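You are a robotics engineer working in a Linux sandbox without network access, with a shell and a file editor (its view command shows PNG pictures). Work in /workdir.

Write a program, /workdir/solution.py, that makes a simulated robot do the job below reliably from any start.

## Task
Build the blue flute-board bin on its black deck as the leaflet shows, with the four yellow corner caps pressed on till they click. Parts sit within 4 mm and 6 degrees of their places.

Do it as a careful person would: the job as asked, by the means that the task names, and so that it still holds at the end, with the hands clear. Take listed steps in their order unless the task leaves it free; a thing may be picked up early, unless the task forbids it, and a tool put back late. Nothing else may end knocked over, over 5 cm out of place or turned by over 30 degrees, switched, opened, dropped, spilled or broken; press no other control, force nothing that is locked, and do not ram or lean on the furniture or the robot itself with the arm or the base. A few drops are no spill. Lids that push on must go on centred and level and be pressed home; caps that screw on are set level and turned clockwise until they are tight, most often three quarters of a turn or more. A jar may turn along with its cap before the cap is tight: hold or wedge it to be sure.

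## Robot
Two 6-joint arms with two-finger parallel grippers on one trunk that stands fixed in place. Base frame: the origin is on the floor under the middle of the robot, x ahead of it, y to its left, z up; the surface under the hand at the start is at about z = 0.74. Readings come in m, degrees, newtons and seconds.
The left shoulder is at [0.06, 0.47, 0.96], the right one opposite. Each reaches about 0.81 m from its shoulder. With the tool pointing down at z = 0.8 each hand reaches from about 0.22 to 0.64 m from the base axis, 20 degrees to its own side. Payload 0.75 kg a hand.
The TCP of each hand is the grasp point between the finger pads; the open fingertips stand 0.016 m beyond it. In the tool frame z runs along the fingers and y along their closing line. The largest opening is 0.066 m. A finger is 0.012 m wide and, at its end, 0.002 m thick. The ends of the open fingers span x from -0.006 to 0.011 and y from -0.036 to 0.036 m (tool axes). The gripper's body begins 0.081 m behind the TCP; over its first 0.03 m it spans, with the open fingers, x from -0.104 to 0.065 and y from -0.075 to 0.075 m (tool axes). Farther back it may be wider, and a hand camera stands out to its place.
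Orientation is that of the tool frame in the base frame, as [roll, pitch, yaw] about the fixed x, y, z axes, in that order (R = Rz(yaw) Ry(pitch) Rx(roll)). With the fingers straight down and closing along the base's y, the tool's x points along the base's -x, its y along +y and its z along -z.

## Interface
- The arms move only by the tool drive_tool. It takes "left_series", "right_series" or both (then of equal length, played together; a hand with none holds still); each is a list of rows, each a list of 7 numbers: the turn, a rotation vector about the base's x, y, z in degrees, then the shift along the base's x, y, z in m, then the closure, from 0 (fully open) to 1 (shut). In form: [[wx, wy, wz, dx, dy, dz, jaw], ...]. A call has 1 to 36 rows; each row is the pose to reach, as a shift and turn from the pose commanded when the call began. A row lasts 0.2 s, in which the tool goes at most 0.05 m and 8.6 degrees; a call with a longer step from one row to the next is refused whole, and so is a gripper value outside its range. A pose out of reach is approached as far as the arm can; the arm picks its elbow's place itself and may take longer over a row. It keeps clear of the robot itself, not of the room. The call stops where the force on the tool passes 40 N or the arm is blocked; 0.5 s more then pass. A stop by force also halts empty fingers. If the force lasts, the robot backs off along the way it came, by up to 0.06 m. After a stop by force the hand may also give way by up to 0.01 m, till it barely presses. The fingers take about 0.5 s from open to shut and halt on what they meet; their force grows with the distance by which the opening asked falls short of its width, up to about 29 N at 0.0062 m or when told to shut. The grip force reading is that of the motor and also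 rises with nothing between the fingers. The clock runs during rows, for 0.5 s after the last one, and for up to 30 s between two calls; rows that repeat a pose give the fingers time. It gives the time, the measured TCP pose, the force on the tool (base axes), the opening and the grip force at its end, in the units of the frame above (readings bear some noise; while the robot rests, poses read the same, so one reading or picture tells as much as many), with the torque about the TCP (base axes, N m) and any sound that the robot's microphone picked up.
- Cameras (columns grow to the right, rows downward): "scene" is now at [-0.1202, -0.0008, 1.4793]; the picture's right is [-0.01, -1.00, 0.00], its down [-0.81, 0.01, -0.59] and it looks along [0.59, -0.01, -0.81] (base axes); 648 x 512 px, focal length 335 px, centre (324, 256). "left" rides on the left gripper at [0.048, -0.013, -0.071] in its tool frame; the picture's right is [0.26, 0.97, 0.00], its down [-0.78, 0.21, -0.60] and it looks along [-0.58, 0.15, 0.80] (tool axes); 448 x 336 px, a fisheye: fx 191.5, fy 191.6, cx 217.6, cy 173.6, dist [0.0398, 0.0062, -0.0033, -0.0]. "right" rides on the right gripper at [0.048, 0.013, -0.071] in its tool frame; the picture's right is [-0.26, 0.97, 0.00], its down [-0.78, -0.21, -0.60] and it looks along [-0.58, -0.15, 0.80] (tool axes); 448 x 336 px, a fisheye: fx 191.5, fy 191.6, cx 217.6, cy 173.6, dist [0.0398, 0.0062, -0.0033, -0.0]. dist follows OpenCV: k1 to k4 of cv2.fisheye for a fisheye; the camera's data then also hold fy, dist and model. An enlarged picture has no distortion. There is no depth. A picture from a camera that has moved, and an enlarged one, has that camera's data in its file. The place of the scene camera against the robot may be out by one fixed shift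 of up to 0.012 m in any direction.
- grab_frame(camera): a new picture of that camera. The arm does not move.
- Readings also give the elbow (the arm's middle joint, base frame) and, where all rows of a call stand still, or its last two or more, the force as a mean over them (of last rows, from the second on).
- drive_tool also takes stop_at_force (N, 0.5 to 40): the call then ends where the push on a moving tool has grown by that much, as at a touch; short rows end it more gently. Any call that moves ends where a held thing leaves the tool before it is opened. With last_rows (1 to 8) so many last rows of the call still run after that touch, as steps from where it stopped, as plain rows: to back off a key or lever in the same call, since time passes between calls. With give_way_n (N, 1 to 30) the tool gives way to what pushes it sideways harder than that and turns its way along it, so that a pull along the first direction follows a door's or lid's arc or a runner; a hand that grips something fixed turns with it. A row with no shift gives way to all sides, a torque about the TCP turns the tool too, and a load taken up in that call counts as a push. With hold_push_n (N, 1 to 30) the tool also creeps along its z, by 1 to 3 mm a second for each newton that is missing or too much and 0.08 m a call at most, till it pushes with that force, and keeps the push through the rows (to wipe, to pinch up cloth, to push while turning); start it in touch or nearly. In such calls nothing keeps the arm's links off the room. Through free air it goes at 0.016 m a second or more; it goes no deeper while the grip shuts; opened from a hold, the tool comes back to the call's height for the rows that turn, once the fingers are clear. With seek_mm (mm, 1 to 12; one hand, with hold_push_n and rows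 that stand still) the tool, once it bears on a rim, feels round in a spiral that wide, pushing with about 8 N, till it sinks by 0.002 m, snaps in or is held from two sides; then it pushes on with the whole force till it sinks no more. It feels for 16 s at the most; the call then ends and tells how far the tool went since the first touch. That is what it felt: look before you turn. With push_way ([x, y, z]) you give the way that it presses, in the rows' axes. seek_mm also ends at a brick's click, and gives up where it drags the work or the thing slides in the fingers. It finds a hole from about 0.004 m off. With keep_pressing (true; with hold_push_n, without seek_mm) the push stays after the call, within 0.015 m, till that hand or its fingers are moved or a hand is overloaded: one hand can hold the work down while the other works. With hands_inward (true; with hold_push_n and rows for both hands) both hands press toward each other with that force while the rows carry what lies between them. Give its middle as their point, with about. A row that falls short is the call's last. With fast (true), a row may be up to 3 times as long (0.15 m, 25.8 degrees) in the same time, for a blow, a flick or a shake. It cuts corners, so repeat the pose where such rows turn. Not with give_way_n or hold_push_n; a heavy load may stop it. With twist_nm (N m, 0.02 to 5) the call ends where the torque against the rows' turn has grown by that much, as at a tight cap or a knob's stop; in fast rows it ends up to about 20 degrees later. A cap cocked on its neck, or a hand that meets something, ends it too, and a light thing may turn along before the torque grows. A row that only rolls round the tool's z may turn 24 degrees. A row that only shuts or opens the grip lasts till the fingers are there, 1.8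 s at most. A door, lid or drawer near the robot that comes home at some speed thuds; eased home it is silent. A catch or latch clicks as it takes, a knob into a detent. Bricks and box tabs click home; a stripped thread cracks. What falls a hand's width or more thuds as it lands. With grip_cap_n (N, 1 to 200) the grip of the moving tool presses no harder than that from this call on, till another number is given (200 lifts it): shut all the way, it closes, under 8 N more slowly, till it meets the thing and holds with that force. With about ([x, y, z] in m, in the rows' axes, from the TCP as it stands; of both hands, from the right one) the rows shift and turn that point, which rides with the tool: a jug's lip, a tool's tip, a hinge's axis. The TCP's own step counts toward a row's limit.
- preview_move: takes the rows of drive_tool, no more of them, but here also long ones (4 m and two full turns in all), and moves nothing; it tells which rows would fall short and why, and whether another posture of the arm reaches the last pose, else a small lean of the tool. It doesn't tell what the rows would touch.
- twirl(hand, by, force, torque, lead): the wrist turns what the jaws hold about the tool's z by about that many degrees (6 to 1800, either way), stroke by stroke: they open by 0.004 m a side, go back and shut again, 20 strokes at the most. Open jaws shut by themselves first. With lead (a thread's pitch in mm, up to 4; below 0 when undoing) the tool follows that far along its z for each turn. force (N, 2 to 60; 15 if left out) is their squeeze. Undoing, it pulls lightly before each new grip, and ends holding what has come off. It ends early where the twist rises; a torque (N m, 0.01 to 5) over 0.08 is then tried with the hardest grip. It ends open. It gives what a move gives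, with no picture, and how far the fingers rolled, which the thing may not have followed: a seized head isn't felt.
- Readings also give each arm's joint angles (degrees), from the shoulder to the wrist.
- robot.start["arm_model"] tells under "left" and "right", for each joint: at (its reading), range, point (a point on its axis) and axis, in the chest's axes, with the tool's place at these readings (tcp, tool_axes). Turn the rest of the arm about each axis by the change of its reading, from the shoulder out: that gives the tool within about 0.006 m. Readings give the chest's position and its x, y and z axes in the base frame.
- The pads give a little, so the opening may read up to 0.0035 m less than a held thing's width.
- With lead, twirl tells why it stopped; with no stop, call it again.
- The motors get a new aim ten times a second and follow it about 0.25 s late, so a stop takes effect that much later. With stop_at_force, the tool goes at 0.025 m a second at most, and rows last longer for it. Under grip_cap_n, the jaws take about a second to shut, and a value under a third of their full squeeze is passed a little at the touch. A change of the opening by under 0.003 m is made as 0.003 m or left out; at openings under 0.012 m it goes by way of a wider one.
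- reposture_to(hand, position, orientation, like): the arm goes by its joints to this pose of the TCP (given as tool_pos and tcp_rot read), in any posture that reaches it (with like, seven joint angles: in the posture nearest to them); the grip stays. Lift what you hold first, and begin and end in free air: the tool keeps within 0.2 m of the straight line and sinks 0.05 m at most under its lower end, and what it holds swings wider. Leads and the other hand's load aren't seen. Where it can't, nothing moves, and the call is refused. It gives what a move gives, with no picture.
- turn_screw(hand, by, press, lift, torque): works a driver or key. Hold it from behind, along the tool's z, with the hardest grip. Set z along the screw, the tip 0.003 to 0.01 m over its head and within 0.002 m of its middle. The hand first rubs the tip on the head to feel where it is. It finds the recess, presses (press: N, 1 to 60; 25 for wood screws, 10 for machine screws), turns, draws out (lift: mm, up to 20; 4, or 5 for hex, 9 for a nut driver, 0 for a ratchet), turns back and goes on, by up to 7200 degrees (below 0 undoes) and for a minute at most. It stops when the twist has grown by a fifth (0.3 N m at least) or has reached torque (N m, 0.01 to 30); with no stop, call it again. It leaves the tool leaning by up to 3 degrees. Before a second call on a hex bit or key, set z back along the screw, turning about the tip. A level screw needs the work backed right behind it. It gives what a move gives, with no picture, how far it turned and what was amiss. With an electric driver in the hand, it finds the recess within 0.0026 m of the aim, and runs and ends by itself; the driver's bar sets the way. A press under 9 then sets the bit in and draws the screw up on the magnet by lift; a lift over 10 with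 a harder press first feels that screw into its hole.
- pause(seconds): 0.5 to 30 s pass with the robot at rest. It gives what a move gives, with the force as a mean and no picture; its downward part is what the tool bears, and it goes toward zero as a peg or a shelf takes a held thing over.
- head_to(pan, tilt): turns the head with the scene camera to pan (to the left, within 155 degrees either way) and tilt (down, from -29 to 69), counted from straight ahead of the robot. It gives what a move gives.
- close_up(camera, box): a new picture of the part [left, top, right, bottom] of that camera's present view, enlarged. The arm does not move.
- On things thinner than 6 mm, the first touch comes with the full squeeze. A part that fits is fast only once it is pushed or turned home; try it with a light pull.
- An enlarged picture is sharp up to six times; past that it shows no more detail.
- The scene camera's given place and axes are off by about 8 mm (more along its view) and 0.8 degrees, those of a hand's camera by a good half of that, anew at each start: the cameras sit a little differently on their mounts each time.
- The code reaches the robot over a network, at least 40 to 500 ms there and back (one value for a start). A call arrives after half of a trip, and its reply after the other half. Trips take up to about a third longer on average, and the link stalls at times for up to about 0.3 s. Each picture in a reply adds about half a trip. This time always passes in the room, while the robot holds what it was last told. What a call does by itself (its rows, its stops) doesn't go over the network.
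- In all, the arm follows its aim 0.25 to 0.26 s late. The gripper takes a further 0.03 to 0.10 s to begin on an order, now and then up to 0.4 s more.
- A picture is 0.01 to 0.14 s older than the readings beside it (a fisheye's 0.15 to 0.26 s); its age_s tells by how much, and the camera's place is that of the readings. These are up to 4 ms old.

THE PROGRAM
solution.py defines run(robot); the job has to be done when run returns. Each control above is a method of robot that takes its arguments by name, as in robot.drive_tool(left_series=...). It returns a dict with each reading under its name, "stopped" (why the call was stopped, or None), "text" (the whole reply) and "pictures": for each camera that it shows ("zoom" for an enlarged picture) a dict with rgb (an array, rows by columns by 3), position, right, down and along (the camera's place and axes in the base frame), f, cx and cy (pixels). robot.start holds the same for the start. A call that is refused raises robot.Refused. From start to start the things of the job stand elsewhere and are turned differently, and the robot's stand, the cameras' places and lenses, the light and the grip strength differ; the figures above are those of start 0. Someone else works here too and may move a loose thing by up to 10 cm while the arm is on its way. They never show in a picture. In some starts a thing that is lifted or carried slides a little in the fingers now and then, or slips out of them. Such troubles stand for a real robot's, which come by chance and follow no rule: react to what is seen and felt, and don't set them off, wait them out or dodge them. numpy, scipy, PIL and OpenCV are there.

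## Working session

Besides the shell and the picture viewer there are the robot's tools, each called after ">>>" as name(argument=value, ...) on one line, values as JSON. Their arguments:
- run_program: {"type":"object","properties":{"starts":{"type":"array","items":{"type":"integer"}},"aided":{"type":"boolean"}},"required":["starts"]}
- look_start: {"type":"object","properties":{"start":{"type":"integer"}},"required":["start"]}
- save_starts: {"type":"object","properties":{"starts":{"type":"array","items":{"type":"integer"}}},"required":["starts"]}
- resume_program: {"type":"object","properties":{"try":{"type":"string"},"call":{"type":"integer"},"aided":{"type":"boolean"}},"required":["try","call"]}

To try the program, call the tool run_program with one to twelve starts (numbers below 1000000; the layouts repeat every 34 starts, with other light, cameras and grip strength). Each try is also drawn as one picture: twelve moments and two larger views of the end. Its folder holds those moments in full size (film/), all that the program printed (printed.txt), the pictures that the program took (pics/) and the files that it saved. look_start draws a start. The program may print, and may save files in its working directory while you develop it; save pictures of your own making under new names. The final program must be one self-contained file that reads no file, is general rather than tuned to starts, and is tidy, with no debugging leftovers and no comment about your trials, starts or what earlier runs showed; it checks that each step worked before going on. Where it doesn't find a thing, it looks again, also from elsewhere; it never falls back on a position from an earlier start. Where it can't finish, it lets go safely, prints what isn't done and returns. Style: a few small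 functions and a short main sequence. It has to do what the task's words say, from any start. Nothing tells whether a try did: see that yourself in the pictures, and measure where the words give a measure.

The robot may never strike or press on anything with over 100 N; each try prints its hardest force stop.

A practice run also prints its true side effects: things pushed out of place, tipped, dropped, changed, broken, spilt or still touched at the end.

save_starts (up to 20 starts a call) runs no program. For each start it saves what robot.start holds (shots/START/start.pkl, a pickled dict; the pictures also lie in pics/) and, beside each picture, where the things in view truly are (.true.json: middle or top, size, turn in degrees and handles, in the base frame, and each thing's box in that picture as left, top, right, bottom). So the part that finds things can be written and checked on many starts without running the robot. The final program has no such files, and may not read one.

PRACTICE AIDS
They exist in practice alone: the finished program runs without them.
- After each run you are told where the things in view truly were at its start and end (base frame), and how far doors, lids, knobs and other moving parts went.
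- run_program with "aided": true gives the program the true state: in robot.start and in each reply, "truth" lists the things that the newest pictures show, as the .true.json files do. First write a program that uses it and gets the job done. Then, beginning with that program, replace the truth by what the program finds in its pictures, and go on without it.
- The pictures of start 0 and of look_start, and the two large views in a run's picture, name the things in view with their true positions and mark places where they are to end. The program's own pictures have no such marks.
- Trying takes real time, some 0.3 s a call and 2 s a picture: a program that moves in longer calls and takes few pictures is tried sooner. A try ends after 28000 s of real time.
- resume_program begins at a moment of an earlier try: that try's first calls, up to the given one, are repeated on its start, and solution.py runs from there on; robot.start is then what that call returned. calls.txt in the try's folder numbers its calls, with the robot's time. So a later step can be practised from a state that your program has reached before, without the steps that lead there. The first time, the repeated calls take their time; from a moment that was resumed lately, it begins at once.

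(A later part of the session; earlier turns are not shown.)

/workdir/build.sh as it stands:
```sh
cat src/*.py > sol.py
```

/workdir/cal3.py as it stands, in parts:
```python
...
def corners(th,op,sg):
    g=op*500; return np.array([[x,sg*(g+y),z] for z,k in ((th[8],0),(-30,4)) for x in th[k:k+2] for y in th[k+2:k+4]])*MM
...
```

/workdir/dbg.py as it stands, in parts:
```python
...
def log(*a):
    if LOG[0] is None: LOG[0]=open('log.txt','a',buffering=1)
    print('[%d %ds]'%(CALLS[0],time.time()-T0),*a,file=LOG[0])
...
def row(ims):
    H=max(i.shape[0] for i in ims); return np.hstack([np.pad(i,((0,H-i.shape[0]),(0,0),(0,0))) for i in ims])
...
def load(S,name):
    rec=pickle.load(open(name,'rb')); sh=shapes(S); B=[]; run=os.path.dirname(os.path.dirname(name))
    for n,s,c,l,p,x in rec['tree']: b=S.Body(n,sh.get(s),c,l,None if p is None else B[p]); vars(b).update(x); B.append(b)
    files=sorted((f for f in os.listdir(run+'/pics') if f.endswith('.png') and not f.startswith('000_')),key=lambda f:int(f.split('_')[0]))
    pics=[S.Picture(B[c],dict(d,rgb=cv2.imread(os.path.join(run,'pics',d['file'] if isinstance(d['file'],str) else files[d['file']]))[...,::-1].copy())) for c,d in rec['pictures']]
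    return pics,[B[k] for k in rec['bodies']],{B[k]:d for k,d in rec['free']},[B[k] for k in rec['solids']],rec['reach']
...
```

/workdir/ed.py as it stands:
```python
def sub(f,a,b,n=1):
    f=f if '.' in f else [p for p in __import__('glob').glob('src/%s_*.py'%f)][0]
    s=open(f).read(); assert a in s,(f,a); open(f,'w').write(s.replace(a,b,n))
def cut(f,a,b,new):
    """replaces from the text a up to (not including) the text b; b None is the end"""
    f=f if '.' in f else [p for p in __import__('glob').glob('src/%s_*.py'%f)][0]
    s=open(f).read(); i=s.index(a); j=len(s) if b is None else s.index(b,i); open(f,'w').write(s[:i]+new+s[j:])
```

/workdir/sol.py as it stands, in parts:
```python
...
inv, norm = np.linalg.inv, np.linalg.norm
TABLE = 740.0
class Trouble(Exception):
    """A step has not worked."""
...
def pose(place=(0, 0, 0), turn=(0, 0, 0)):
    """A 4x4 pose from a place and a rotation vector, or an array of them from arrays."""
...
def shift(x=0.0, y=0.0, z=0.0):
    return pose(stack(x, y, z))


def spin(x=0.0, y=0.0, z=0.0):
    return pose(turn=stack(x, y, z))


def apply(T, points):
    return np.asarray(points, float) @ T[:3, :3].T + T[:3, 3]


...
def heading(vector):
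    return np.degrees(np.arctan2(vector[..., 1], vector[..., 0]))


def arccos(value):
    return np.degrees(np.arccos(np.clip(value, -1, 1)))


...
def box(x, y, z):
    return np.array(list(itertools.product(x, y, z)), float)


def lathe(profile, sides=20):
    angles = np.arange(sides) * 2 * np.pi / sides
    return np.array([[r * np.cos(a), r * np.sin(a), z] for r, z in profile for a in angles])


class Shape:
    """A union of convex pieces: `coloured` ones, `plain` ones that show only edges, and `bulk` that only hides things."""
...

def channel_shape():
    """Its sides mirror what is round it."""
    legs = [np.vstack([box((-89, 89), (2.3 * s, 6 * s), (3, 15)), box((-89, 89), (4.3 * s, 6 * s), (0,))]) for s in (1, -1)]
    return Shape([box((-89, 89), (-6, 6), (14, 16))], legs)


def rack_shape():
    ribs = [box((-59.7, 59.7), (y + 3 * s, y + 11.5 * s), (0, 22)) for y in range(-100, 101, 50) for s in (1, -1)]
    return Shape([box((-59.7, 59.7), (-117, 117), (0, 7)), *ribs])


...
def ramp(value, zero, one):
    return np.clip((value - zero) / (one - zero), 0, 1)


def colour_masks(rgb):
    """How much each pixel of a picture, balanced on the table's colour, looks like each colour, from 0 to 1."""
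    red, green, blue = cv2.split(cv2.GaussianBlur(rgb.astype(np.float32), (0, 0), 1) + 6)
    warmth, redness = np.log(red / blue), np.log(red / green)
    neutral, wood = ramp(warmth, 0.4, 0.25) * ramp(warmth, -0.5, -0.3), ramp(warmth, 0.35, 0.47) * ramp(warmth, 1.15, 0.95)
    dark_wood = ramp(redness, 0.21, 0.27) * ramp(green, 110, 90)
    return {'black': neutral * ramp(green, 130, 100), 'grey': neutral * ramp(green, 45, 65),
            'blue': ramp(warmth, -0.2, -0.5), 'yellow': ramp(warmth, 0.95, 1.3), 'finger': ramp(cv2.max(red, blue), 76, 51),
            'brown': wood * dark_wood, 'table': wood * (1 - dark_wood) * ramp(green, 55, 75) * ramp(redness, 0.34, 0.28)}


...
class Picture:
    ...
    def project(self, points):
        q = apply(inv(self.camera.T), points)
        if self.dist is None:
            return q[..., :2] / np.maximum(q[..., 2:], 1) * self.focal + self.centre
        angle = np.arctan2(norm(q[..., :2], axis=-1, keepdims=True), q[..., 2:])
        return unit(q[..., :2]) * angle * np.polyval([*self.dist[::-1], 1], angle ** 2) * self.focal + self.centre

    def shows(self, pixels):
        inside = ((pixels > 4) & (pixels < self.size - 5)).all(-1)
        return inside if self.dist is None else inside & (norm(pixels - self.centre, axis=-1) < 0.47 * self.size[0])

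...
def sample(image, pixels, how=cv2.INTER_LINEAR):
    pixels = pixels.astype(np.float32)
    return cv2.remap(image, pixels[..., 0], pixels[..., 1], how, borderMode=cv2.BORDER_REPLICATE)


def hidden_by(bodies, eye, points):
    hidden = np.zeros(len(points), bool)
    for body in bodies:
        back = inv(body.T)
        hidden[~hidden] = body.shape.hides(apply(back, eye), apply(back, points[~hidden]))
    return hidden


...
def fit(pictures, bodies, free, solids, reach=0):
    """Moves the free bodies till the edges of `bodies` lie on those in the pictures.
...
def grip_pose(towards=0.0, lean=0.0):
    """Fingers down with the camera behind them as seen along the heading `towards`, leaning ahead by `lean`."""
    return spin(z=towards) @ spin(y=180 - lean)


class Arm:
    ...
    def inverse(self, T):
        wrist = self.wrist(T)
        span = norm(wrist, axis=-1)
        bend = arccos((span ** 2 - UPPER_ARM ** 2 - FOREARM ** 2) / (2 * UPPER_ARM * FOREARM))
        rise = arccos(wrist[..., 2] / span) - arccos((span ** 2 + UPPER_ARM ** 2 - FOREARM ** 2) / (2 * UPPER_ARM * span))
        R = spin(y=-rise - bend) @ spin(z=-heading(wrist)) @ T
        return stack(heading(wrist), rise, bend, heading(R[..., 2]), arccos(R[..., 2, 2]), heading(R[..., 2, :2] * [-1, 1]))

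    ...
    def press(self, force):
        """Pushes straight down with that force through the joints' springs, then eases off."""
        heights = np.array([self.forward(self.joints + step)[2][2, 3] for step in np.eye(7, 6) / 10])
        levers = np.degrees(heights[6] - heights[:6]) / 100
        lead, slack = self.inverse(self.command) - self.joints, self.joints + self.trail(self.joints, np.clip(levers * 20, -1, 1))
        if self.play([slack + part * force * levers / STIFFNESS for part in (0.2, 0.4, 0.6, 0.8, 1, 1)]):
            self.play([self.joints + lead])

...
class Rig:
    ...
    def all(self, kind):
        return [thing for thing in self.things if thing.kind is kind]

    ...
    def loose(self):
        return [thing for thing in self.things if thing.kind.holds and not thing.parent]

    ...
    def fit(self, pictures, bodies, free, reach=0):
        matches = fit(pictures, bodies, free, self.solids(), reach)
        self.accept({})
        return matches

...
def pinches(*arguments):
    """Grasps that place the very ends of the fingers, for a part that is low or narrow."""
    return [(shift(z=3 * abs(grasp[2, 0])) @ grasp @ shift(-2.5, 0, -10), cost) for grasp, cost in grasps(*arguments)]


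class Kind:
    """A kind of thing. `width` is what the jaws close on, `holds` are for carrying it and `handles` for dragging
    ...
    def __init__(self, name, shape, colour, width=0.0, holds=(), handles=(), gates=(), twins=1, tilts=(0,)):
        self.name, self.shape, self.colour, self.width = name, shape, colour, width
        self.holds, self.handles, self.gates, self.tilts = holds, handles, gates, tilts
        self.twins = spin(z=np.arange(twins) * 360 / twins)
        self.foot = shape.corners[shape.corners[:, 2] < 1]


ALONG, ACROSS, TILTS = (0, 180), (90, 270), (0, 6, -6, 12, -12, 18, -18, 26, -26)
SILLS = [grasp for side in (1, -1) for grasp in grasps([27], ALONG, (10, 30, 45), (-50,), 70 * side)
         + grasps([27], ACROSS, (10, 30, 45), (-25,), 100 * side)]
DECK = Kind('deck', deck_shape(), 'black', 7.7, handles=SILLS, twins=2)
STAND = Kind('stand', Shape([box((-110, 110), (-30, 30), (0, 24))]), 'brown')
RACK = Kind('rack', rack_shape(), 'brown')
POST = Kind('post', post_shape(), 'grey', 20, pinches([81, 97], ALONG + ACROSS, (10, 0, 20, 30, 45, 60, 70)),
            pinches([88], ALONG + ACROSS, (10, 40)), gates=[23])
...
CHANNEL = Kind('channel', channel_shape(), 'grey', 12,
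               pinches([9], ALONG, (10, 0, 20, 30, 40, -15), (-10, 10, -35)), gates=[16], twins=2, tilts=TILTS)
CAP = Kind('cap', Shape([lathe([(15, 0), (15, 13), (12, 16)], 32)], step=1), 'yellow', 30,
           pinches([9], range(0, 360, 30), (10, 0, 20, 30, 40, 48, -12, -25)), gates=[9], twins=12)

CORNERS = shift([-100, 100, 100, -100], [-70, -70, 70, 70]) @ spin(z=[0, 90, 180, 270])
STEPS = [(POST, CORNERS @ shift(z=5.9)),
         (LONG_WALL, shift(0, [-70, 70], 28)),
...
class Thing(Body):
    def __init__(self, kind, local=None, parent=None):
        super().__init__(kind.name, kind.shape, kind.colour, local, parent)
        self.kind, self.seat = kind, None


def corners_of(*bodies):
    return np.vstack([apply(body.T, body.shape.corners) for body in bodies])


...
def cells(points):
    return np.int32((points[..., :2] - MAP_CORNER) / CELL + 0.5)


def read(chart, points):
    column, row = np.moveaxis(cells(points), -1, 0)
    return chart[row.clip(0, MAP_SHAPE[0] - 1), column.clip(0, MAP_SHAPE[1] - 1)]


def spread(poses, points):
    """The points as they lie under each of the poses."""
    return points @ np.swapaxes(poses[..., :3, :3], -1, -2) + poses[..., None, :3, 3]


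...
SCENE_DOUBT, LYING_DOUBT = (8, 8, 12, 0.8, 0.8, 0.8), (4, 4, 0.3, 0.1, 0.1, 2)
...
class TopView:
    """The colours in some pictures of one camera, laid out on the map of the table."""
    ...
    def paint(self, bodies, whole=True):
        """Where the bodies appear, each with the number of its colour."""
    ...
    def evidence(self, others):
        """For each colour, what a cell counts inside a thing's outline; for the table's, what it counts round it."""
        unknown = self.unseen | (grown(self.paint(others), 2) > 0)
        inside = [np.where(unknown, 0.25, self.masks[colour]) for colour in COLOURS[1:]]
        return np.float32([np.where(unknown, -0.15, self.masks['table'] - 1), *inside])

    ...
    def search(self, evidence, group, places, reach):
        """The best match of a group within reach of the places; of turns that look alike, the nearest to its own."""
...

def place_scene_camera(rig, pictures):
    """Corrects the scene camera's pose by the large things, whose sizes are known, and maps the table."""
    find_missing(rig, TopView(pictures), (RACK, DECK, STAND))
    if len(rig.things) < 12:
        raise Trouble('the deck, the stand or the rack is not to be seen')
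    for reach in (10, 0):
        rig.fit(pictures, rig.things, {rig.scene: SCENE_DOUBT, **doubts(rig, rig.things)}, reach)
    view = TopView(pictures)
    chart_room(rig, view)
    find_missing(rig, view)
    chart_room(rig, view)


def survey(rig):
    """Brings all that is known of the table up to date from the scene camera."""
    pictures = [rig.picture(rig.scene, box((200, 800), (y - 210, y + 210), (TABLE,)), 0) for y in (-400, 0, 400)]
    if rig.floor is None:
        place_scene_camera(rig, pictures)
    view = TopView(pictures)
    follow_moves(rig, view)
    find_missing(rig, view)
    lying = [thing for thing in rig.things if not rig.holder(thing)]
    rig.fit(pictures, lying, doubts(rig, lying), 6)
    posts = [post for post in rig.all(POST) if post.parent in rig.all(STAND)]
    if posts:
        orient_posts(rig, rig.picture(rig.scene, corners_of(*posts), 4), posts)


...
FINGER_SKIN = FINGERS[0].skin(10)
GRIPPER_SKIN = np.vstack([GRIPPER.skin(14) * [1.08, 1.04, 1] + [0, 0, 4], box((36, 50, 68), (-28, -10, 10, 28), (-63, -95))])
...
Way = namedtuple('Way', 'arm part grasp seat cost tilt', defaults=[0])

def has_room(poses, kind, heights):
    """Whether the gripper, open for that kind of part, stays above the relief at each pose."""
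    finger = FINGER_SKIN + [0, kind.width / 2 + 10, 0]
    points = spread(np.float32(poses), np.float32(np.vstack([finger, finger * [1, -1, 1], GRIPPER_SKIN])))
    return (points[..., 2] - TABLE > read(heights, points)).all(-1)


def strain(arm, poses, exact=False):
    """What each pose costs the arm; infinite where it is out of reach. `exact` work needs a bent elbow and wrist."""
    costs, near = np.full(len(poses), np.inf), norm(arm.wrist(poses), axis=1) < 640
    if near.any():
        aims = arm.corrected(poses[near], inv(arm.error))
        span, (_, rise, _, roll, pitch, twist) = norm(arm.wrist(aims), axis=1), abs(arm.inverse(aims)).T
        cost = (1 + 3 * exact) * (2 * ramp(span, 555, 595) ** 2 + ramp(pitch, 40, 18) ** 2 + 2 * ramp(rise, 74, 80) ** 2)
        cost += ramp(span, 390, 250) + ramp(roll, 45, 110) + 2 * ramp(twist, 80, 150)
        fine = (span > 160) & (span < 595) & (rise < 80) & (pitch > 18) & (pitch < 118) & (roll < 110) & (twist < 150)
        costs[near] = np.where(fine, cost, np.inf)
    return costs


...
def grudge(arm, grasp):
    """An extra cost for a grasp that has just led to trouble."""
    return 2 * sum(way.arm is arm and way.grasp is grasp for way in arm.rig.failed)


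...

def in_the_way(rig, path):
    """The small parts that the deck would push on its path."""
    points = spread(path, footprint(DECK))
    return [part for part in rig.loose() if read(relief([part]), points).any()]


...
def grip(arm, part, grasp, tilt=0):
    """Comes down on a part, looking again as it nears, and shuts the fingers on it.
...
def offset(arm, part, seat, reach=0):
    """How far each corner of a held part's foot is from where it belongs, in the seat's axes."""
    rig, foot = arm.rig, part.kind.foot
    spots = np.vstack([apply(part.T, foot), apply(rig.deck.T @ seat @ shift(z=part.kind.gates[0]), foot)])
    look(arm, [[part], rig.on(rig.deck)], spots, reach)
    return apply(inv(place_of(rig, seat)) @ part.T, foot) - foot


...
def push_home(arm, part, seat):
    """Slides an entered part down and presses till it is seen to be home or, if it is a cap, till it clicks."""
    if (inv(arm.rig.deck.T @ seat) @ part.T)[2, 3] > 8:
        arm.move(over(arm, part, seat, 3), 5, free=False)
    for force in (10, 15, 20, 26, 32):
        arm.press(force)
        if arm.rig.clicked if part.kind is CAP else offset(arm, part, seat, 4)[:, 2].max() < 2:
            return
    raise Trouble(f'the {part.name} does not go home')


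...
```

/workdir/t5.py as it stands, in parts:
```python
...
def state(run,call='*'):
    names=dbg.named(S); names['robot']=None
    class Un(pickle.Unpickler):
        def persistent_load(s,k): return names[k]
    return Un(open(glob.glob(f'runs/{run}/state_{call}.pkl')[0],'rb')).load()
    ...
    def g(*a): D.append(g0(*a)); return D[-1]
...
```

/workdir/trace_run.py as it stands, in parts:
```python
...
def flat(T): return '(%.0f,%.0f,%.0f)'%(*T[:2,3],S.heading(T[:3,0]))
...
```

```bash
cd /workdir; cat > t19.py <<'E'
from t5 import *
run='runs/040_start35'; ims=[]
for n in (4,9,13,17,21):
    pics,bodies,free,solids,reach=dbg.load(S,run+'/ov/%03d.pkl'%n)
    if n>4: S.fit(pics,bodies,free,solids,reach)
    p=pics[1] if n==4 else pics[0]
    im=(255*(p.rgb/255.)**.75).astype(np.uint8); u=p.project(np.array([[209,-139,748.]]))[0]; print(n,u,p.shows(u[None]))
    cv2.circle(im,tuple(u.astype(int)),18,(255,0,0),1); ims.append(cv2.resize(im,None,fx=336/im.shape[0],fy=336/im.shape[0]))
a,b=dbg.row(ims[:3]),dbg.row(ims[3:]); cv2.imwrite('v/m.png',np.vstack([a,np.pad(b,((0,0),(0,a.shape[1]-b.shape[1]),(0,0)))])[...,::-1])
E
python3 t19.py
```

```text
4 [493.52 496.68] [ True]
9 [289.14 114.69] [ True]
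13 [161.71 222.49] [ True]
17 [366.5   -1.87] [False]
21 [  4.95 100.48] [False]
```

View /workdir/v/m.png

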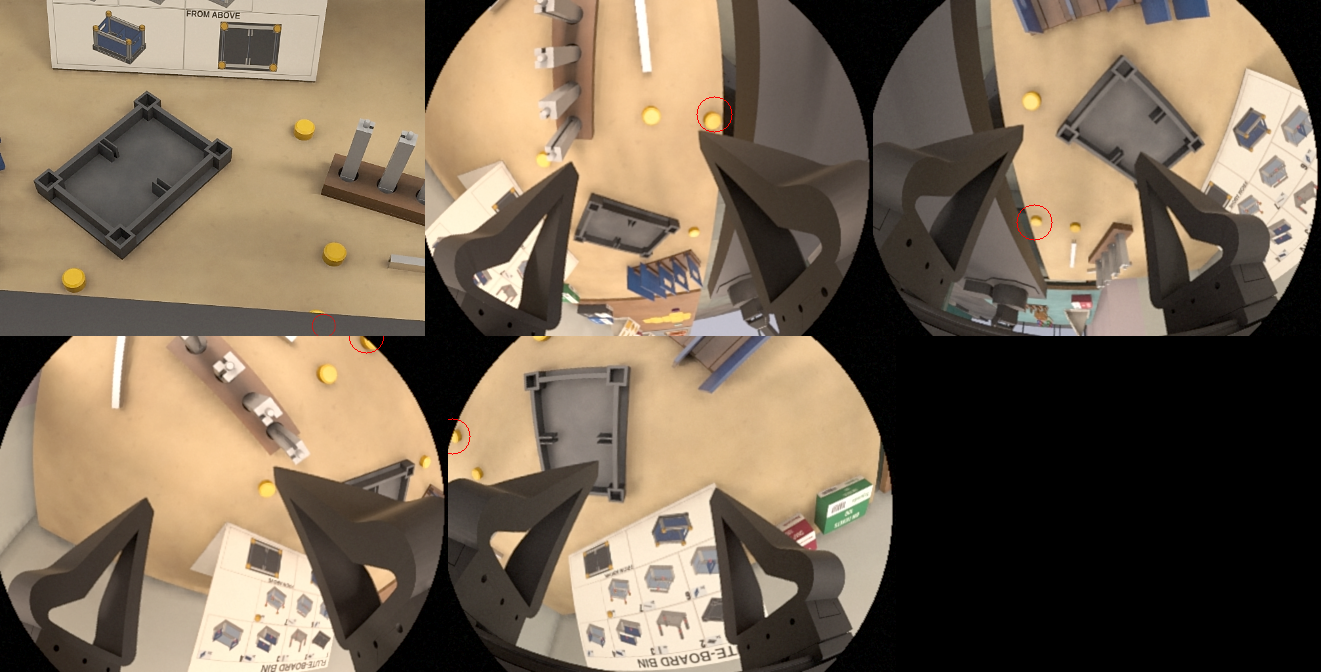

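```bash
cd /workdir; cat > t20.py <<'E'
from t5 import *
run='runs/040_start35'; rig=state('040_start35',10)
for n in (12,16):
    pics,bodies,free,solids,reach=dbg.load(S,run+'/ov/%03d.pkl'%n); S.fit(pics,bodies,free,solids,reach)
    v=TopView(pics); ev=v.evidence(solids); c=Thing(CAP)
    sc,T=v.search(ev,[c],[(209,-139,0)],30); print(n,sc,T[:2,3])
    x,y=cells(T[:3,3]); np.set_printoptions(precision=1,linewidth=250)
    if n==12:
        print((ev[0][y-14:y+15:2,x-14:x+15:2]*10).round().astype(int)); print((ev[4][y-14:y+15:2,x-14:x+15:2]*10).round().astype(int)); print((v.paint(solids)[y-14:y+15:2,x-14:x+15:2]))
E
python3 t20.py
```

```text
12 0.2022793087619967 [ 220.4 -139. ]
[[  0   0   0   0   0   0   0   0   0   0   0   0   0   0   0]
 [  0   0   0   0   0   0   0   0   0   0   0   0   0   0   0]
 [  0   0   0   0   0   0   0   0   0   0   0   0   0   0   0]
 [  0   0   0   0   0   0   0   0   0   0   0   0   0   0   0]
 [  0   0   0   0   0   0   0   0   0   0   0   0   0   0   0]
 [  0   0   0   0   0   0   0   0   0   0   0   0   0   0   0]
 [  0   0   0   0  -7 -10 -10  -5   0   0   0   0   0   0   0]
 [  0   0   0  -8 -10 -10 -10 -10  -9   0   0   0   0   0   0]
 [ -1   0  -5  -4  -3  -6 -10 -10 -10   0   0   0   0   0   0]
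 [ -1  -3  -3   0   0   0  -2 -10 -10   0   0   0   0   0   0]
 [  0  -3  -1   0   0   0   0  -7 -10   0   0   0   0   0   0]
 [  0  -1  -1   0   0   0   0  -3  -7   0   0   0   0   0   0]
 [  0   0   0   0   0   0   0  -1   0   0   0   0   0   0   0]
 [  0   0   0   0   0   0   0   0   0   0   0   0   0   0   0]
 [  0   0   0   0   0   0   0   0   0  -2  -2  -2   0   0   0]]
[[ 0  0  0  0  0  0  0  0  0  0  0  0  0  0  0]
 [ 0  0  0  0  0  0  0  0  0  0  0  0  0  0  0]
 [ 0  0  0  0  0  0  0  0  0  0  0  0  0  0  0]
 [ 0  0  0  0  0  0  0  0  0  0  0  0  0  0  0]
 [ 0  0  0  0  0  0  0  0  0  0  0  0  0  0  0]
 [ 0  0  0  0  0  0  0  0  0  0  0  0  0  0  0]
 [ 0  0  0  0  3  9  9  1  0  0  0  0  0  0  0]
 [ 0  0  0  5  8 10 10 10  4  0  0  0  0  0  0]
 [ 0  0  3  3  1  3  8 10 10  0  0  0  0  0  0]
 [ 0  2  2  0  0  0  1  8 10  0  0  0  0  0  0]
 [ 0  2  1  0  0  0  0  4 10  0  0  0  0  0  0]
 [ 0  1  0  0  0  0  0  2  4  0  0  0  0  0  0]
 [ 0  0  0  0  0  0  0  1  0  0  0  0  0  0  0]
 [ 0  0  0  0  0  0  0  0  0  0  0  0  0  0  0]
 [ 0  0  0  0  0  0  0  0  0  2  2  2  0  0  0]]
[[0 0 0 0 0 0 0 0 0 0 0 0 0 0 0]
 [0 0 0 0 0 0 0 0 0 0 0 0 0 0 0]
 [0 0 0 0 0 0 0 0 0 0 0 0 0 0 0]
 [0 0 0 0 0 0 0 0 0 0 0 0 0 0 0]
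 [0 0 0 0 0 0 0 0 0 0 0 0 0 0 0]
 [0 0 0 0 0 0 0 0 0 0 0 0 0 0 0]
 [0 0 0 0 0 0 0 0 0 0 0 0 0 0 0]
 [0 0 0 0 0 0 0 0 0 0 0 0 0 0 0]
 [0 0 0 0 0 0 0 0 0 0 0 0 0 0 0]
 [0 0 0 0 0 0 0 0 0 0 0 0 0 0 0]
 [0 0 0 0 0 0 0 0 0 0 0 0 0 0 0]
 [0 0 0 0 0 0 0 0 0 0 0 0 0 0 0]
 [0 0 0 0 0 0 0 0 0 0 0 0 0 0 0]
 [0 0 0 0 0 0 0 0 0 0 0 0 0 0 0]
 [0 0 0 0 0 0 0 0 0 0 0 0 0 0 0]]
16 0.3511638207280117 [ 216.6 -125.7]
```

```bash
cd /workdir; cat > t21.py <<'E'
"""colours of cap tops and of the table beside them, in the wide views of the hands"""
from t5 import *
import re
rows=[]
for run in sorted(glob.glob('runs/04[01]_*')+glob.glob('runs/039*')+glob.glob('runs/034*')):
    ns=[int(m[1]) for m in re.finditer(r'fit#(\d+) \S+ ra=.* hand\[',open(run+'/log.txt').read())][:90:3]; out=[]
    for n in ns:
        pics,bodies,free,solids,reach=dbg.load(S,run+'/ov/%03d.pkl'%(n+1))
        if len(pics)!=1 or pics[0].dist is None: continue
        p=pics[0]
        for c in [b for b in bodies if b.name=='cap']:
            pts=apply(c.T,[[0,0,16],[28,0,0],[-28,0,0],[0,28,0],[0,-28,0]]); u=p.project(pts)
            if not p.shows(u).all() or hidden_by(solids,p.camera.T[:3,3],pts[:1]+[0,0,1]).any() or norm(pts[0]-p.camera.T[:3,3])>330: continue
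            raw=sample(p.rgb,u[None])[0].astype(float); g=raw*p.camera.gains+6
            out.append([*raw[0],np.log(g[0,0]/g[0,2]),np.log(g[0,1]/g[0,2]),*np.median(raw[1:],0),np.median(np.log(g[1:,0]/g[1:,2])),np.median(np.log(g[1:,1]/g[1:,2]))])
    out=np.array(out)
    if len(out):
        o=out[out[:,0]>150]; o=o[o[:,3]>0.6]; o=o[np.argsort(o[:,3])]
        if len(o): print(run[5:],len(o),'low',o[min(1,len(o)-1)].round(2).tolist(),'med',np.median(o[:,3:5],0).round(2),np.median(o[:,8:],0).round(2))
E
python3 t21.py | sed 's/\.0,/,/g; s/, /,/g'
```

```text
034_start39 7 low [254,230,99,0.83,0.78,176.5,161.5,125.5,0.19,0.15] med [1.55 1.29] [0.58 0.35]
034_start44 9 low [230,170,65,1.2,0.93,63,63,76.5,-0.3,-0.18] med [1.78 1.49] [0.58 0.38]
034_start45 11 low [255,226,73,1.17,1.06,207.5,168,109.5,0.57,0.36] med [1.32 1.13] [0.63 0.38]
034_start48 16 low [210,163,59,1.23,0.96,148.5,123,80.5,0.55,0.35] med [1.61 1.32] [0.57 0.36]
034_start50 10 low [255,216,74,1.19,1.03,148,120.5,88,0.48,0.29] med [1.67 1.37] [0.57 0.36]
034_start52 4 low [254,194,53,1.47,1.21,155,123,83.5,0.55,0.35] med [1.56 1.3 ] [0.56 0.35]
034_start53 7 low [246,209,97,0.91,0.73,185,154,102,0.57,0.37] med [1.26 1.05] [0.57 0.37]
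034_start6 13 low [253,202,88,1.06,0.8,165,139,97.5,0.53,0.33] med [1.36 1.09] [0.54 0.34]
034_start8 7 low [255,211,60,1.41,1.22,77,66.5,56,0.3,0.18] med [1.56 1.37] [0.57 0.36]
039_start12 14 low [248,203,97,0.9,0.7,169.5,139,96.5,0.53,0.32] med [1.37 1.1 ] [0.54 0.35]
039_start45 9 low [254,221,69,1.22,1.08,232.5,182.5,110,0.62,0.38] med [1.38 1.17] [0.61 0.37]
039_start47 4 low [171,145,34,1.74,1.46,111,103,81,0.52,0.33] med [1.75 1.46] [0.55 0.35]
039_start5 9 low [250,222,92,0.98,0.85,141,122,90.5,0.71,0.42] med [1.23 1.03] [0.56 0.36]
039_start52 11 low [254,196,75,1.15,0.9,182.5,148.5,101,0.54,0.35] med [1.62 1.39] [0.57 0.37]
039_start8 7 low [254,235,82,1.07,1.01,128.5,120,98.5,0.1,0.06] med [1.62 1.37] [0.57 0.37]
040_start35 12 low [255,226,118,0.77,0.67,199,158.5,111.5,0.59,0.37] med [1.04 0.89] [0.57 0.36]
040_start36 11 low [225,174,72,1.07,0.83,156,125,84,0.57,0.36] med [1.43 1.15] [0.57 0.36]
040_start37 11 low [222,162,67,1.07,0.8,138.5,107,71.5,0.56,0.34] med [1.6  1.31] [0.56 0.36]
040_start45 6 low [254,219,67,1.25,1.1,229.5,178.5,109.5,0.62,0.38] med [1.33 1.19] [0.63 0.38]
040_start47 11 low [183,158,70,1.15,0.89,132.5,124,92,0.54,0.35] med [1.66 1.35] [0.54 0.34]
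040_start52 11 low [244,189,71,1.16,0.92,171.5,139.5,94.5,0.55,0.36] med [1.58 1.31] [0.57 0.37]
```

```bash
cd /workdir; cp -r src v/src_040; python3 - <<'E'
from ed import *
sub('b',"""    neutral, wood = ramp(warmth, 0.4, 0.25) * ramp(warmth, -0.5, -0.3), ramp(warmth, 0.35, 0.47) * ramp(warmth, 1.15, 0.95)
""","""    glare = ramp(np.log(green / blue), 0.48, 0.62) * ramp(green, 160, 190)  # yellow whose red is overexposed
    neutral = ramp(warmth, 0.4, 0.25) * ramp(warmth, -0.5, -0.3)
    wood = ramp(warmth, 0.35, 0.47) * ramp(warmth, 1.15, 0.95) * (1 - glare)
""")
sub('b',"""            'blue': ramp(warmth, -0.2, -0.5), 'yellow': ramp(warmth, 0.95, 1.3), 'finger': ramp(cv2.max(red, blue), 76, 51),
            'brown': wood * dark_wood, 'table'""","""            'blue': ramp(warmth, -0.2, -0.5), 'yellow': np.maximum(ramp(warmth, 0.95, 1.3), glare),
            'finger': ramp(cv2.max(red, blue), 76, 51), 'brown': wood * dark_wood,
            'table'""")
sub('h',"""    for force in (10, 15, 20, 26, 32):
        arm.press(force)
        if arm.rig.clicked if part.kind is CAP else offset(arm, part, seat, 4)[:, 2].max() < 2:""","""    for force, allowed in ((10, 2), (15, 2.5), (20, 3), (26, 4), (32, 6)):
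        arm.press(force)
        if arm.rig.clicked if part.kind is CAP else offset(arm, part, seat, 4)[:, 2].max() < allowed:""")
cut('a','def channel_shape','def rack_shape','''def channel_shape(rest=np.eye(4)):
    """Its sides mirror what is round it, so only the pieces that lie on top count as coloured."""
    legs = [box((-89, 89), (2.3 * s, 6 * s), (3, 15)) for s in (1, -1)]
    feet = [np.vstack([box((-89, 89), (2.3 * s, 6 * s), (3,)), box((-89, 89), (4.3 * s, 6 * s), (0,))]) for s in (1, -1)]
    pieces = [apply(rest, piece) for piece in (box((-89, 89), (-6, 6), (14, 16)), *legs, *feet)]
    return Shape([p for p in pieces if p[:, 2].min() > 8], [p for p in pieces if p[:, 2].min() <= 8])


def cap_shape(rest=np.eye(4)):
    return Shape([apply(rest, lathe([(15, 0), (15, 13), (12, 16)], 32))], step=1)


''')
sub('d',"Shape([lathe([(15, 0), (15, 13), (12, 16)], 32)], step=1), 'yellow', 30,\n           pinches","cap_shape(), 'yellow', 30,\n           pinches")
sub('d',"""        self.foot = shape.corners[shape.corners[:, 2] < 1]
""","""        self.foot = shape.corners[shape.corners[:, 2] < 1]
        self.proper, self.rest = self, np.eye(4)

    def fallen(self, rest, shaper, width, holds, twins):
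        \"\"\"This kind as it lies after a fall; `rest` is the part's own pose in the axes of the table under it.\"\"\"
        kind = Kind(self.name, shaper(rest), self.colour, width, holds, gates=self.gates, twins=twins, tilts=self.tilts)
        kind.proper, kind.rest = self, rest
        return kind
""")
sub('d',"""
CORNERS = shift(""","""ON_BACK, ON_SIDE = shift(z=16) @ spin(x=180), shift(0, 8, 6) @ spin(x=90)
OFF_CENTRE = pinches([9], ALONG, (20, 10, 30, 40), (40, -40))
CHANNEL_ON_BACK = CHANNEL.fallen(ON_BACK, channel_shape, 12, OFF_CENTRE, 2)
CHANNEL_ON_SIDE = CHANNEL.fallen(ON_SIDE, channel_shape, 16, OFF_CENTRE, 1)
CAP_ON_BACK = CAP.fallen(ON_BACK, cap_shape, 30, CAP.holds, 12)
POSTURES = {CHANNEL: [(CHANNEL, 0), (CHANNEL_ON_BACK, 0), (CHANNEL_ON_SIDE, 0), (CHANNEL_ON_SIDE, 180)],
            CAP: [(CAP, 0), (CAP_ON_BACK, 0)]}

CORNERS = shift(""")
sub('d',"""        self.kind, self.seat = kind, None
""","""        self.kind, self.seat = kind, None

    def become(self, kind, local):
        self.kind, self.shape, self.local = kind, kind.shape, local
""")
E
sh build.sh; python3 t20.py | grep -E "^1[26] "; cat > t22.py <<'E'
"""posture scores in recorded surveys: t22.py run:fit ..."""
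from t5 import *
import re
def scores(pics,solids,b):
    kind={'channel':CHANNEL,'cap':CAP}[b.name]; here=b.local; out=[]
    for k,turn in POSTURES[kind]:
        b.shape,b.local=k.shape,here@spin(z=turn)
        h,c=S.fit(pics,[b],{b:LYING_DOUBT},solids,0)[b]; out.append((int(2*h-c),int(c)))
    b.shape,b.local=kind.shape,here
    return out
def one(run,n,names=('channel',)):
    pics,bodies,free,solids,reach=dbg.load(S,run+'/ov/%03d.pkl'%n); S.fit(pics,bodies,free,solids,reach)
    for b in bodies:
        if b.name in names and b.parent is None: print(run[5:],n,b.name,TR.flat(b.T),scores(pics,solids,b))
def survey_after(run,call):
    for m in re.finditer(r'\[(\d+) \d+s\] SURVEY\n.*fit#(\d+)',open(run+'/log.txt').read()):
        if int(m[1])>=call: return int(m[2])
if __name__=='__main__':
    for r,c in (('040_start36',738),('040_start36',845),('040_start36',1070),('034_start45',679),('029_start6',711),('029_start6',800)):
        one('runs/'+r,survey_after('runs/'+r,c))
    for run in sorted(glob.glob('runs/040*')+glob.glob('runs/039*')): one(run,survey_after(run,60))
E
python3 t22.py
```

```text
12 0.49642921646288335 [ 218.5 -131.4]
16 0.7817407481392548 [ 214.7 -131.4]
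040_start36 347 channel (256,-337,-82) [(133, 141), (-37, 255), (-40, 144), (-72, 180)]
040_start36 347 channel (653,-181,84) [(28, 164), (138, 238), (-41, 235), (57, 161)]
040_start36 432 channel (256,-337,-82) [(135, 141), (-35, 255), (-34, 144), (-68, 180)]
040_start36 432 channel (638,-513,32) [(2, 104), (-11, 145), (-31, 157), (3, 99)]
040_start36 649 channel (656,-500,34) [(33, 105), (13, 145), (-34, 154), (29, 101)]
034_start45 263 channel (254,-217,56) [(228, 228), (-85, 395), (45, 309), (-64, 230)]
034_start45 263 channel (294,-377,36) [(74, 142), (96, 220), (-38, 202), (29, 131)]
029_start6 243 channel (285,-26,-2) [(68, 68), (-51, 131), (17, 75), (14, 66)]
029_start6 271 channel (255,-153,-82) [(11, 215), (-203, 365), (140, 218), (270, 284)]
039_start12 49 channel (382,-87,5) [(53, 91), (-56, 166), (-12, 84), (-7, 79)]
039_start12 49 channel (398,-228,79) [(205, 209), (-44, 308), (70, 288), (66, 206)]
039_start45 46 channel (288,-385,42) [(125, 133), (-36, 218), (-46, 196), (44, 134)]
039_start45 46 channel (254,-217,56) [(226, 226), (-67, 397), (29, 307), (-75, 233)]
039_start47 49 channel (452,-246,30) [(164, 204), (-99, 327), (20, 294), (-15, 207)]
039_start47 49 channel (305,-16,-1) [(84, 84), (-68, 172), (40, 114), (26, 80)]
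039_start5 47 channel (384,-142,66) [(189, 193), (-46, 306), (68, 270), (66, 202)]
039_start5 47 channel (526,-138,89) [(183, 183), (-35, 257), (1, 245), (55, 175)]
039_start52 59 channel (339,-245,66) [(215, 219), (-43, 359), (30, 320), (59, 223)]
039_start52 59 channel (423,-326,85) [(165, 173), (-38, 256), (47, 239), (41, 163)]
039_start8 48 channel (255,-233,-91) [(211, 221), (-70, 394), (-46, 222), (-27, 291)]
039_start8 48 channel (494,-105,5) [(54, 86), (-60, 150), (-19, 97), (0, 86)]
040_start35 71 channel (445,-432,19) [(72, 108), (-64, 172), (-61, 153), (-7, 107)]
040_start35 71 channel (307,-316,86) [(154, 168), (-45, 281), (24, 230), (-46, 166)]
040_start36 47 channel (256,-337,-82) [(134, 142), (-36, 256), (-34, 144), (-70, 180)]
040_start36 47 channel (635,-176,-91) [(158, 160), (-10, 232), (55, 163), (-46, 234)]
040_start37 47 channel (562,-477,-28) [(35, 79), (-64, 136), (-7, 83), (-10, 78)]
040_start37 47 channel (495,-307,85) [(168, 178), (-29, 277), (9, 261), (62, 180)]
040_start45 47 channel (288,-385,42) [(121, 133), (-34, 218), (-43, 195), (40, 134)]
040_start45 47 channel (254,-217,56) [(226, 226), (-66, 396), (47, 307), (-75, 233)]
040_start47 47 channel (452,-246,30) [(163, 203), (-104, 338), (1, 295), (-17, 207)]
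040_start47 47 channel (305,-16,-1) [(84, 84), (-66, 172), (27, 113), (38, 78)]
040_start52 66 channel (339,-245,66) [(216, 218), (-40, 356), (26, 320), (65, 221)]
040_start52 66 channel (423,-326,85) [(165, 173), (-34, 262), (47, 235), (41, 163)]
```

```bash
cd /workdir; python3 - <<'E'
from ed import *
sub('c',"if thing.kind is kind]","if thing.kind.proper is kind]")
# survey
sub('f',"def place_scene_camera",'''def find_posture(rig, part):
    """Finds which way up a small part lies; in doubt it is taken to be upright."""
    picture, here, tried = rig.picture(rig.scene, corners_of(part), 6), part.local, []
    for kind, turn in POSTURES[part.kind.proper]:
        part.become(kind, here @ spin(z=turn))
        hits, count = rig.fit([picture], [part], {part: LYING_DOUBT})[part]
        tried.append((2 * hits - count * (1 if tried else 0.9), -len(tried), kind, part.local))
    part.become(*max(tried)[2:])


def place_scene_camera''')
sub('f',"""    if rig.floor is None:
        place_scene_camera(rig, pictures)
    view = TopView(pictures)
""","""    if rig.floor is None:
        place_scene_camera(rig, pictures)
    view, known = TopView(pictures), list(rig.things)
""")
sub('f',"""    posts = [post for post in rig.all(POST) if post.parent in rig.all(STAND)]
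""","""    for part in [part for part in rig.loose() if part not in known]:
        find_posture(rig, part)
    posts = [post for post in rig.all(POST) if post.parent in rig.all(STAND)]
""")
# planning
cut('g','def has_room','def strain','''def gripper_skin(kind):
    """Points on the gripper as it is opened for that kind of part."""
    finger = FINGER_SKIN + [0, kind.width / 2 + 10, 0]
    return np.float32(np.vstack([finger, finger * [1, -1, 1], GRIPPER_SKIN]))


def has_room(poses, kind, heights):
    """Whether the gripper stays above the relief at each pose."""
    points = spread(np.float32(poses), gripper_skin(kind))
    return (points[..., 2] - TABLE > read(heights, points)).all(-1)


''')
sub('g',"def in_the_way",'''def way_across(giver, part):
    """The other hand's grasp on a fallen part that one hand holds, and the part's pose in the air for it."""
    kind, taker = part.kind.proper, giver.rig.arms[giver is giver.rig.left]
    held = inv(part.T @ part.kind.rest) @ giver.hand.T
    towards, lean, twist = box(range(-135, 136, 15), range(30, 91, 12), range(-120, 121, 15)).T
    places = box((380, 440, 500), (-60, 0, 60), (1030, 1080))
    tools = (pose(places)[:, None] @ grip_pose(towards, lean) @ spin(z=twist)).reshape(-1, 4, 4)

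    def effort(arm, poses):
        """The cameras should look down, to keep their bearings."""
        return strain(arm, poses, exact=True) + 2 * (poses @ arm.camera.local)[:, 2, 2]

    own = effort(giver, tools)
    airs, own = tools[own < 3] @ inv(held), own[own < 3]
    other, ways = cKDTree(apply(held, gripper_skin(part.kind))), []
    for grasp, cost in kind.holds:
        gap = other.query(spread(shift(z=range(0, 61, 15)) @ grasp, gripper_skin(kind)))[0].min()
        if gap > 12:
            costs = own + cost + 3 * ramp(gap, 35, 12) + grudge(taker, grasp) + effort(taker, airs @ grasp)
            costs += strain(taker, airs @ shift(z=80) @ grasp)
            ways.append(Way(taker, part, grasp, airs[costs.argmin()], costs.min()))
    if not any(way.cost < np.inf for way in ways):
        raise Trouble(f'the {part.name} cannot be turned over')
    return min(ways, key=lambda way: way.cost)


def in_the_way''')
E
sh build.sh; cat > t23.py <<'E'
from t5 import *
rig=state('040_start36',738)
for kind in (CHANNEL_ON_BACK,CHANNEL_ON_SIDE,CAP_ON_BACK):
  for giver in rig.arms[1:]:
    for g,c in (kind.holds if kind.width<20 else kind.holds[:8]):
        p=Thing(kind,inv(g),giver.grip); giver.grip.local=np.eye(4); t=time.time()
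        d='%d %s lean %.0f off %.0f head %.0f'%(kind.width,giver.side,arccos(-g[2,2]),g[0,3],heading(-g[:3,0]))
        try: w=way_across(giver,p)
        except Trouble as e: print(d,e); continue
        held=inv(p.T@kind.rest)@giver.hand.T; I=lambda a:np.round(a).astype(int).tolist()
        gap=cKDTree(apply(held,gripper_skin(kind))).query(apply(w.grasp,gripper_skin(kind.proper)))[0].min()
        print(d,'| cost %.1f gap %.0f lean %.0f off %.0f'%(w.cost,gap,arccos(-w.grasp[2,2]),w.grasp[0,3]),I(w.seat[:3,3]),'x',w.seat[:3,0].round(1),I(giver.inverse(w.seat@held)),I(w.arm.inverse(w.seat@w.grasp)),'%.1fs'%(time.time()-t))
E
python3 t23.py | sed 's/, /,/g'; python3 -c "
import pickle; s=pickle.load(open('shots/0/start.pkl','rb')); print(s['arm_model']['right']['range'],s['arm_model']['left']['range'])"
```

```text
12 right lean 20 off 39 head -0 | cost 0.5 gap 34 lean 10 off -9 [467,-56,1101] x [ 0.8  0.  -0.5] [30,32,76,92,44,15] [-41,38,68,-104,40,-11] 0.4s
12 right lean 20 off -41 head -0 | cost 0.7 gap 36 lean 10 off 11 [533,60,1056] x [ 0.8 -0.1 -0.6] [42,48,42,51,40,62] [-24,47,72,-115,64,0] 0.4s
12 right lean 10 off 41 head -0 | cost 0.2 gap 36 lean 10 off -9 [467,74,1100] x [ 0.8 -0.3 -0.5] [42,48,42,51,40,62] [-25,35,86,-116,75,3] 0.4s
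12 right lean 10 off -39 head -0 | cost 0.8 gap 36 lean 10 off 11 [532,53,1058] x [ 0.8 -0.3 -0.5] [42,48,42,51,40,62] [-24,55,62,-114,74,-2] 0.4s
12 right lean 30 off 37 head -0 | cost 1.5 gap 27 lean 10 off -9 [358,85,1047] x [ 0.7 -0.6 -0.4] [75,48,69,-105,64,-120] [-27,38,67,-69,96,-5] 0.4s
12 right lean 30 off -43 head -0 | cost 0.7 gap 36 lean 10 off 11 [531,-6,1051] x [ 0.7 -0.2 -0.6] [43,38,53,23,39,91] [-30,58,56,-116,65,-11] 0.3s
12 right lean 40 off 35 head -0 | cost 2.3 gap 19 lean 10 off -9 [354,20,1045] x [ 0.8 -0.5 -0.4] [73,38,86,-109,64,-111] [-35,37,68,-69,79,-9] 0.4s
12 right lean 40 off -45 head -0 | cost 0.2 gap 36 lean 10 off 11 [532,-59,1049] x [ 0.7 -0.1 -0.7] [37,30,66,32,37,80] [-36,57,52,-115,48,-14] 0.4s
12 right lean 20 off -39 head 180 | cost 0.5 gap 34 lean 10 off 9 [467,-56,1101] x [-0.8 -0.   0.5] [30,32,76,92,44,15] [-41,38,68,-104,40,-11] 0.4s
12 right lean 20 off 41 head 180 | cost 0.7 gap 36 lean 10 off -11 [533,60,1056] x [-0.8  0.1  0.6] [42,48,42,51,40,62] [-24,47,72,-115,64,0] 0.4s
12 right lean 10 off -41 head 180 | cost 0.2 gap 36 lean 10 off 9 [467,74,1100] x [-0.8  0.3  0.5] [42,48,42,51,40,62] [-25,35,86,-116,75,3] 0.4s
12 right lean 10 off 39 head 180 | cost 0.8 gap 36 lean 10 off -11 [532,53,1058] x [-0.8  0.3  0.5] [42,48,42,51,40,62] [-24,55,62,-114,74,-2] 0.4s
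12 right lean 30 off -37 head 180 | cost 1.5 gap 27 lean 10 off 9 [358,85,1047] x [-0.7  0.6  0.4] [75,48,69,-105,64,-120] [-27,38,67,-69,96,-5] 0.4s
12 right lean 30 off 43 head 180 | cost 0.7 gap 36 lean 10 off -11 [531,-6,1051] x [-0.7  0.2  0.6] [43,38,53,23,39,91] [-30,58,56,-116,65,-11] 0.4s
12 right lean 40 off -35 head 180 | cost 2.3 gap 19 lean 10 off 9 [354,20,1045] x [-0.8  0.5  0.4] [73,38,86,-109,64,-111] [-35,37,68,-69,79,-9] 0.4s
12 right lean 40 off 45 head 180 | cost 0.2 gap 36 lean 10 off -11 [532,-59,1049] x [-0.7  0.1  0.7] [37,30,66,32,37,80] [-36,57,52,-115,48,-14] 0.4s
16 right lean 20 off 39 head -0 | cost 4.2 gap 16 lean 30 off -38 [401,-24,1039] x [-0.5 -0.7 -0.6] [37,46,42,42,96,145] [-57,31,57,11,55,92] 0.1s
16 right lean 20 off -41 head -0 | cost 0.0 gap 41 lean 20 off 36 [369,98,1010] x [-0.4  0.9 -0.1] [63,39,55,-16,47,-50] [-27,35,70,-53,92,42] 0.2s
16 right lean 10 off 41 head -0 | cost 2.1 gap 31 lean 30 off -38 [398,-21,1035] x [-0.4 -0.8 -0.5] [37,46,42,42,96,145] [-57,27,68,12,44,82] 0.1s
16 right lean 10 off -39 head -0 | cost 0.5 gap 41 lean 30 off 38 [357,96,1028] x [-0.5  0.8  0.3] [55,39,55,18,48,-73] [-28,28,75,-54,88,10] 0.1s
16 right lean 30 off 37 head -0 the channel cannot be turned over
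16 right lean 30 off -43 head -0 | cost -0.7 gap 42 lean 10 off 34 [365,95,1005] x [-0.5  0.9 -0.2] [59,38,57,1,43,-77] [-28,32,75,-52,87,44] 0.2s
16 right lean 40 off 35 head -0 the channel cannot be turned over
16 right lean 40 off -45 head -0 | cost -1.0 gap 32 lean 10 off 9 [389,91,995] x [-0.   0.8 -0.5] [68,38,62,-47,43,-42] [-30,35,68,-48,80,74] 0.2s
16 right lean 20 off -39 head 180 | cost 1.2 gap 16 lean 30 off 38 [340,-50,1039] x [-0.8  0.1  0.6] [41,25,77,38,55,55] [-55,32,56,-25,62,-66] 0.1s
16 right lean 20 off 41 head 180 | cost 0.1 gap 41 lean 20 off -36 [388,-19,1065] x [-0.3 -0.9  0. ] [34,48,36,54,102,-16] [-55,24,69,4,45,60] 0.2s
16 right lean 10 off -41 head 180 | cost -0.5 gap 31 lean 30 off 38 [339,-45,1035] x [-0.9  0.2  0.5] [41,25,77,38,55,55] [-54,27,67,-30,53,-51] 0.1s
16 right lean 10 off 39 head 180 | cost 0.8 gap 41 lean 30 off -38 [389,-19,1027] x [-0.3 -0.9 -0.3] [34,48,46,53,97,-39] [-57,26,71,12,44,63] 0.2s
16 right lean 30 off -37 head 180 the channel cannot be turned over
16 right lean 30 off 43 head 180 | cost -0.9 gap 41 lean 15 off -15 [401,85,1048] x [-0.7 -0.5  0.5] [46,46,39,48,69,39] [-28,34,62,-51,81,-58] 0.3s
16 right lean 40 off -35 head 180 the channel cannot be turned over
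16 right lean 40 off 45 head 180 | cost -2.0 gap 33 lean 0 off -12 [389,-41,1038] x [-0.5 -0.5  0.7] [37,38,47,42,89,39] [-42,39,60,-53,57,-78] 0.4s
30 right lean 10 off 1 head -0 | cost 1.0 gap 28 lean 10 off 0 [500,64,1079] x [ 0.9 -0.2 -0.3] [42,48,42,51,40,47] [-23,50,65,-107,82,-81] 0.7s
30 right lean 0 off 2 head -0 | cost 1.0 gap 29 lean 10 off 0 [498,63,1080] x [ 1.  -0.1 -0.3] [37,56,36,76,53,22] [-23,43,70,-100,72,-80] 0.6s
30 right lean 20 off -1 head -0 | cost 1.0 gap 27 lean 10 off 0 [377,-57,1080] x [ 0.3  0.8 -0.5] [30,52,51,87,104,17] [-72,29,76,79,37,59] 0.7s
30 right lean 30 off -3 head -0 | cost 0.5 gap 26 lean 10 off 0 [376,-56,1080] x [ 0.2  0.9 -0.4] [30,52,51,87,104,17] [-74,34,66,68,50,69] 0.6s
30 right lean 40 off -5 head -0 | cost 0.2 gap 26 lean 10 off 0 [376,-55,1080] x [ 0.   0.9 -0.4] [30,52,51,87,104,17] [-75,40,53,60,64,76] 0.6s
30 right lean 48 off -6 head -0 | cost 0.0 gap 26 lean 10 off 0 [376,-55,1029] x [-0.1  0.9 -0.3] [30,56,55,85,104,9] [-76,48,48,59,71,73] 0.6s
30 right lean 12 off 5 head -0 | cost 1.1 gap 28 lean 10 off 0 [496,64,1079] x [ 1.  -0.2  0. ] [37,56,36,76,53,7] [-22,49,58,-95,81,-69] 0.7s
30 right lean 25 off 6 head -0 | cost 1.1 gap 27 lean 10 off 0 [376,64,1076] x [ 0.8 -0.4  0.4] [53,33,61,29,38,38] [-29,52,67,-102,105,-37] 0.7s
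[[-175.0, 175.0], [-104.0, 70.0], [0.0, 0.0], [2.0, 178.0], [-175.0, 175.0], [-105.0, 126.0], [-175.0, 175.0]] [[-175.0, 175.0], [-104.0, 70.0], [0.0, 0.0], [2.0, 178.0], [-175.0, 175.0], [-105.0, 126.0], [-175.0, 175.0]]
```

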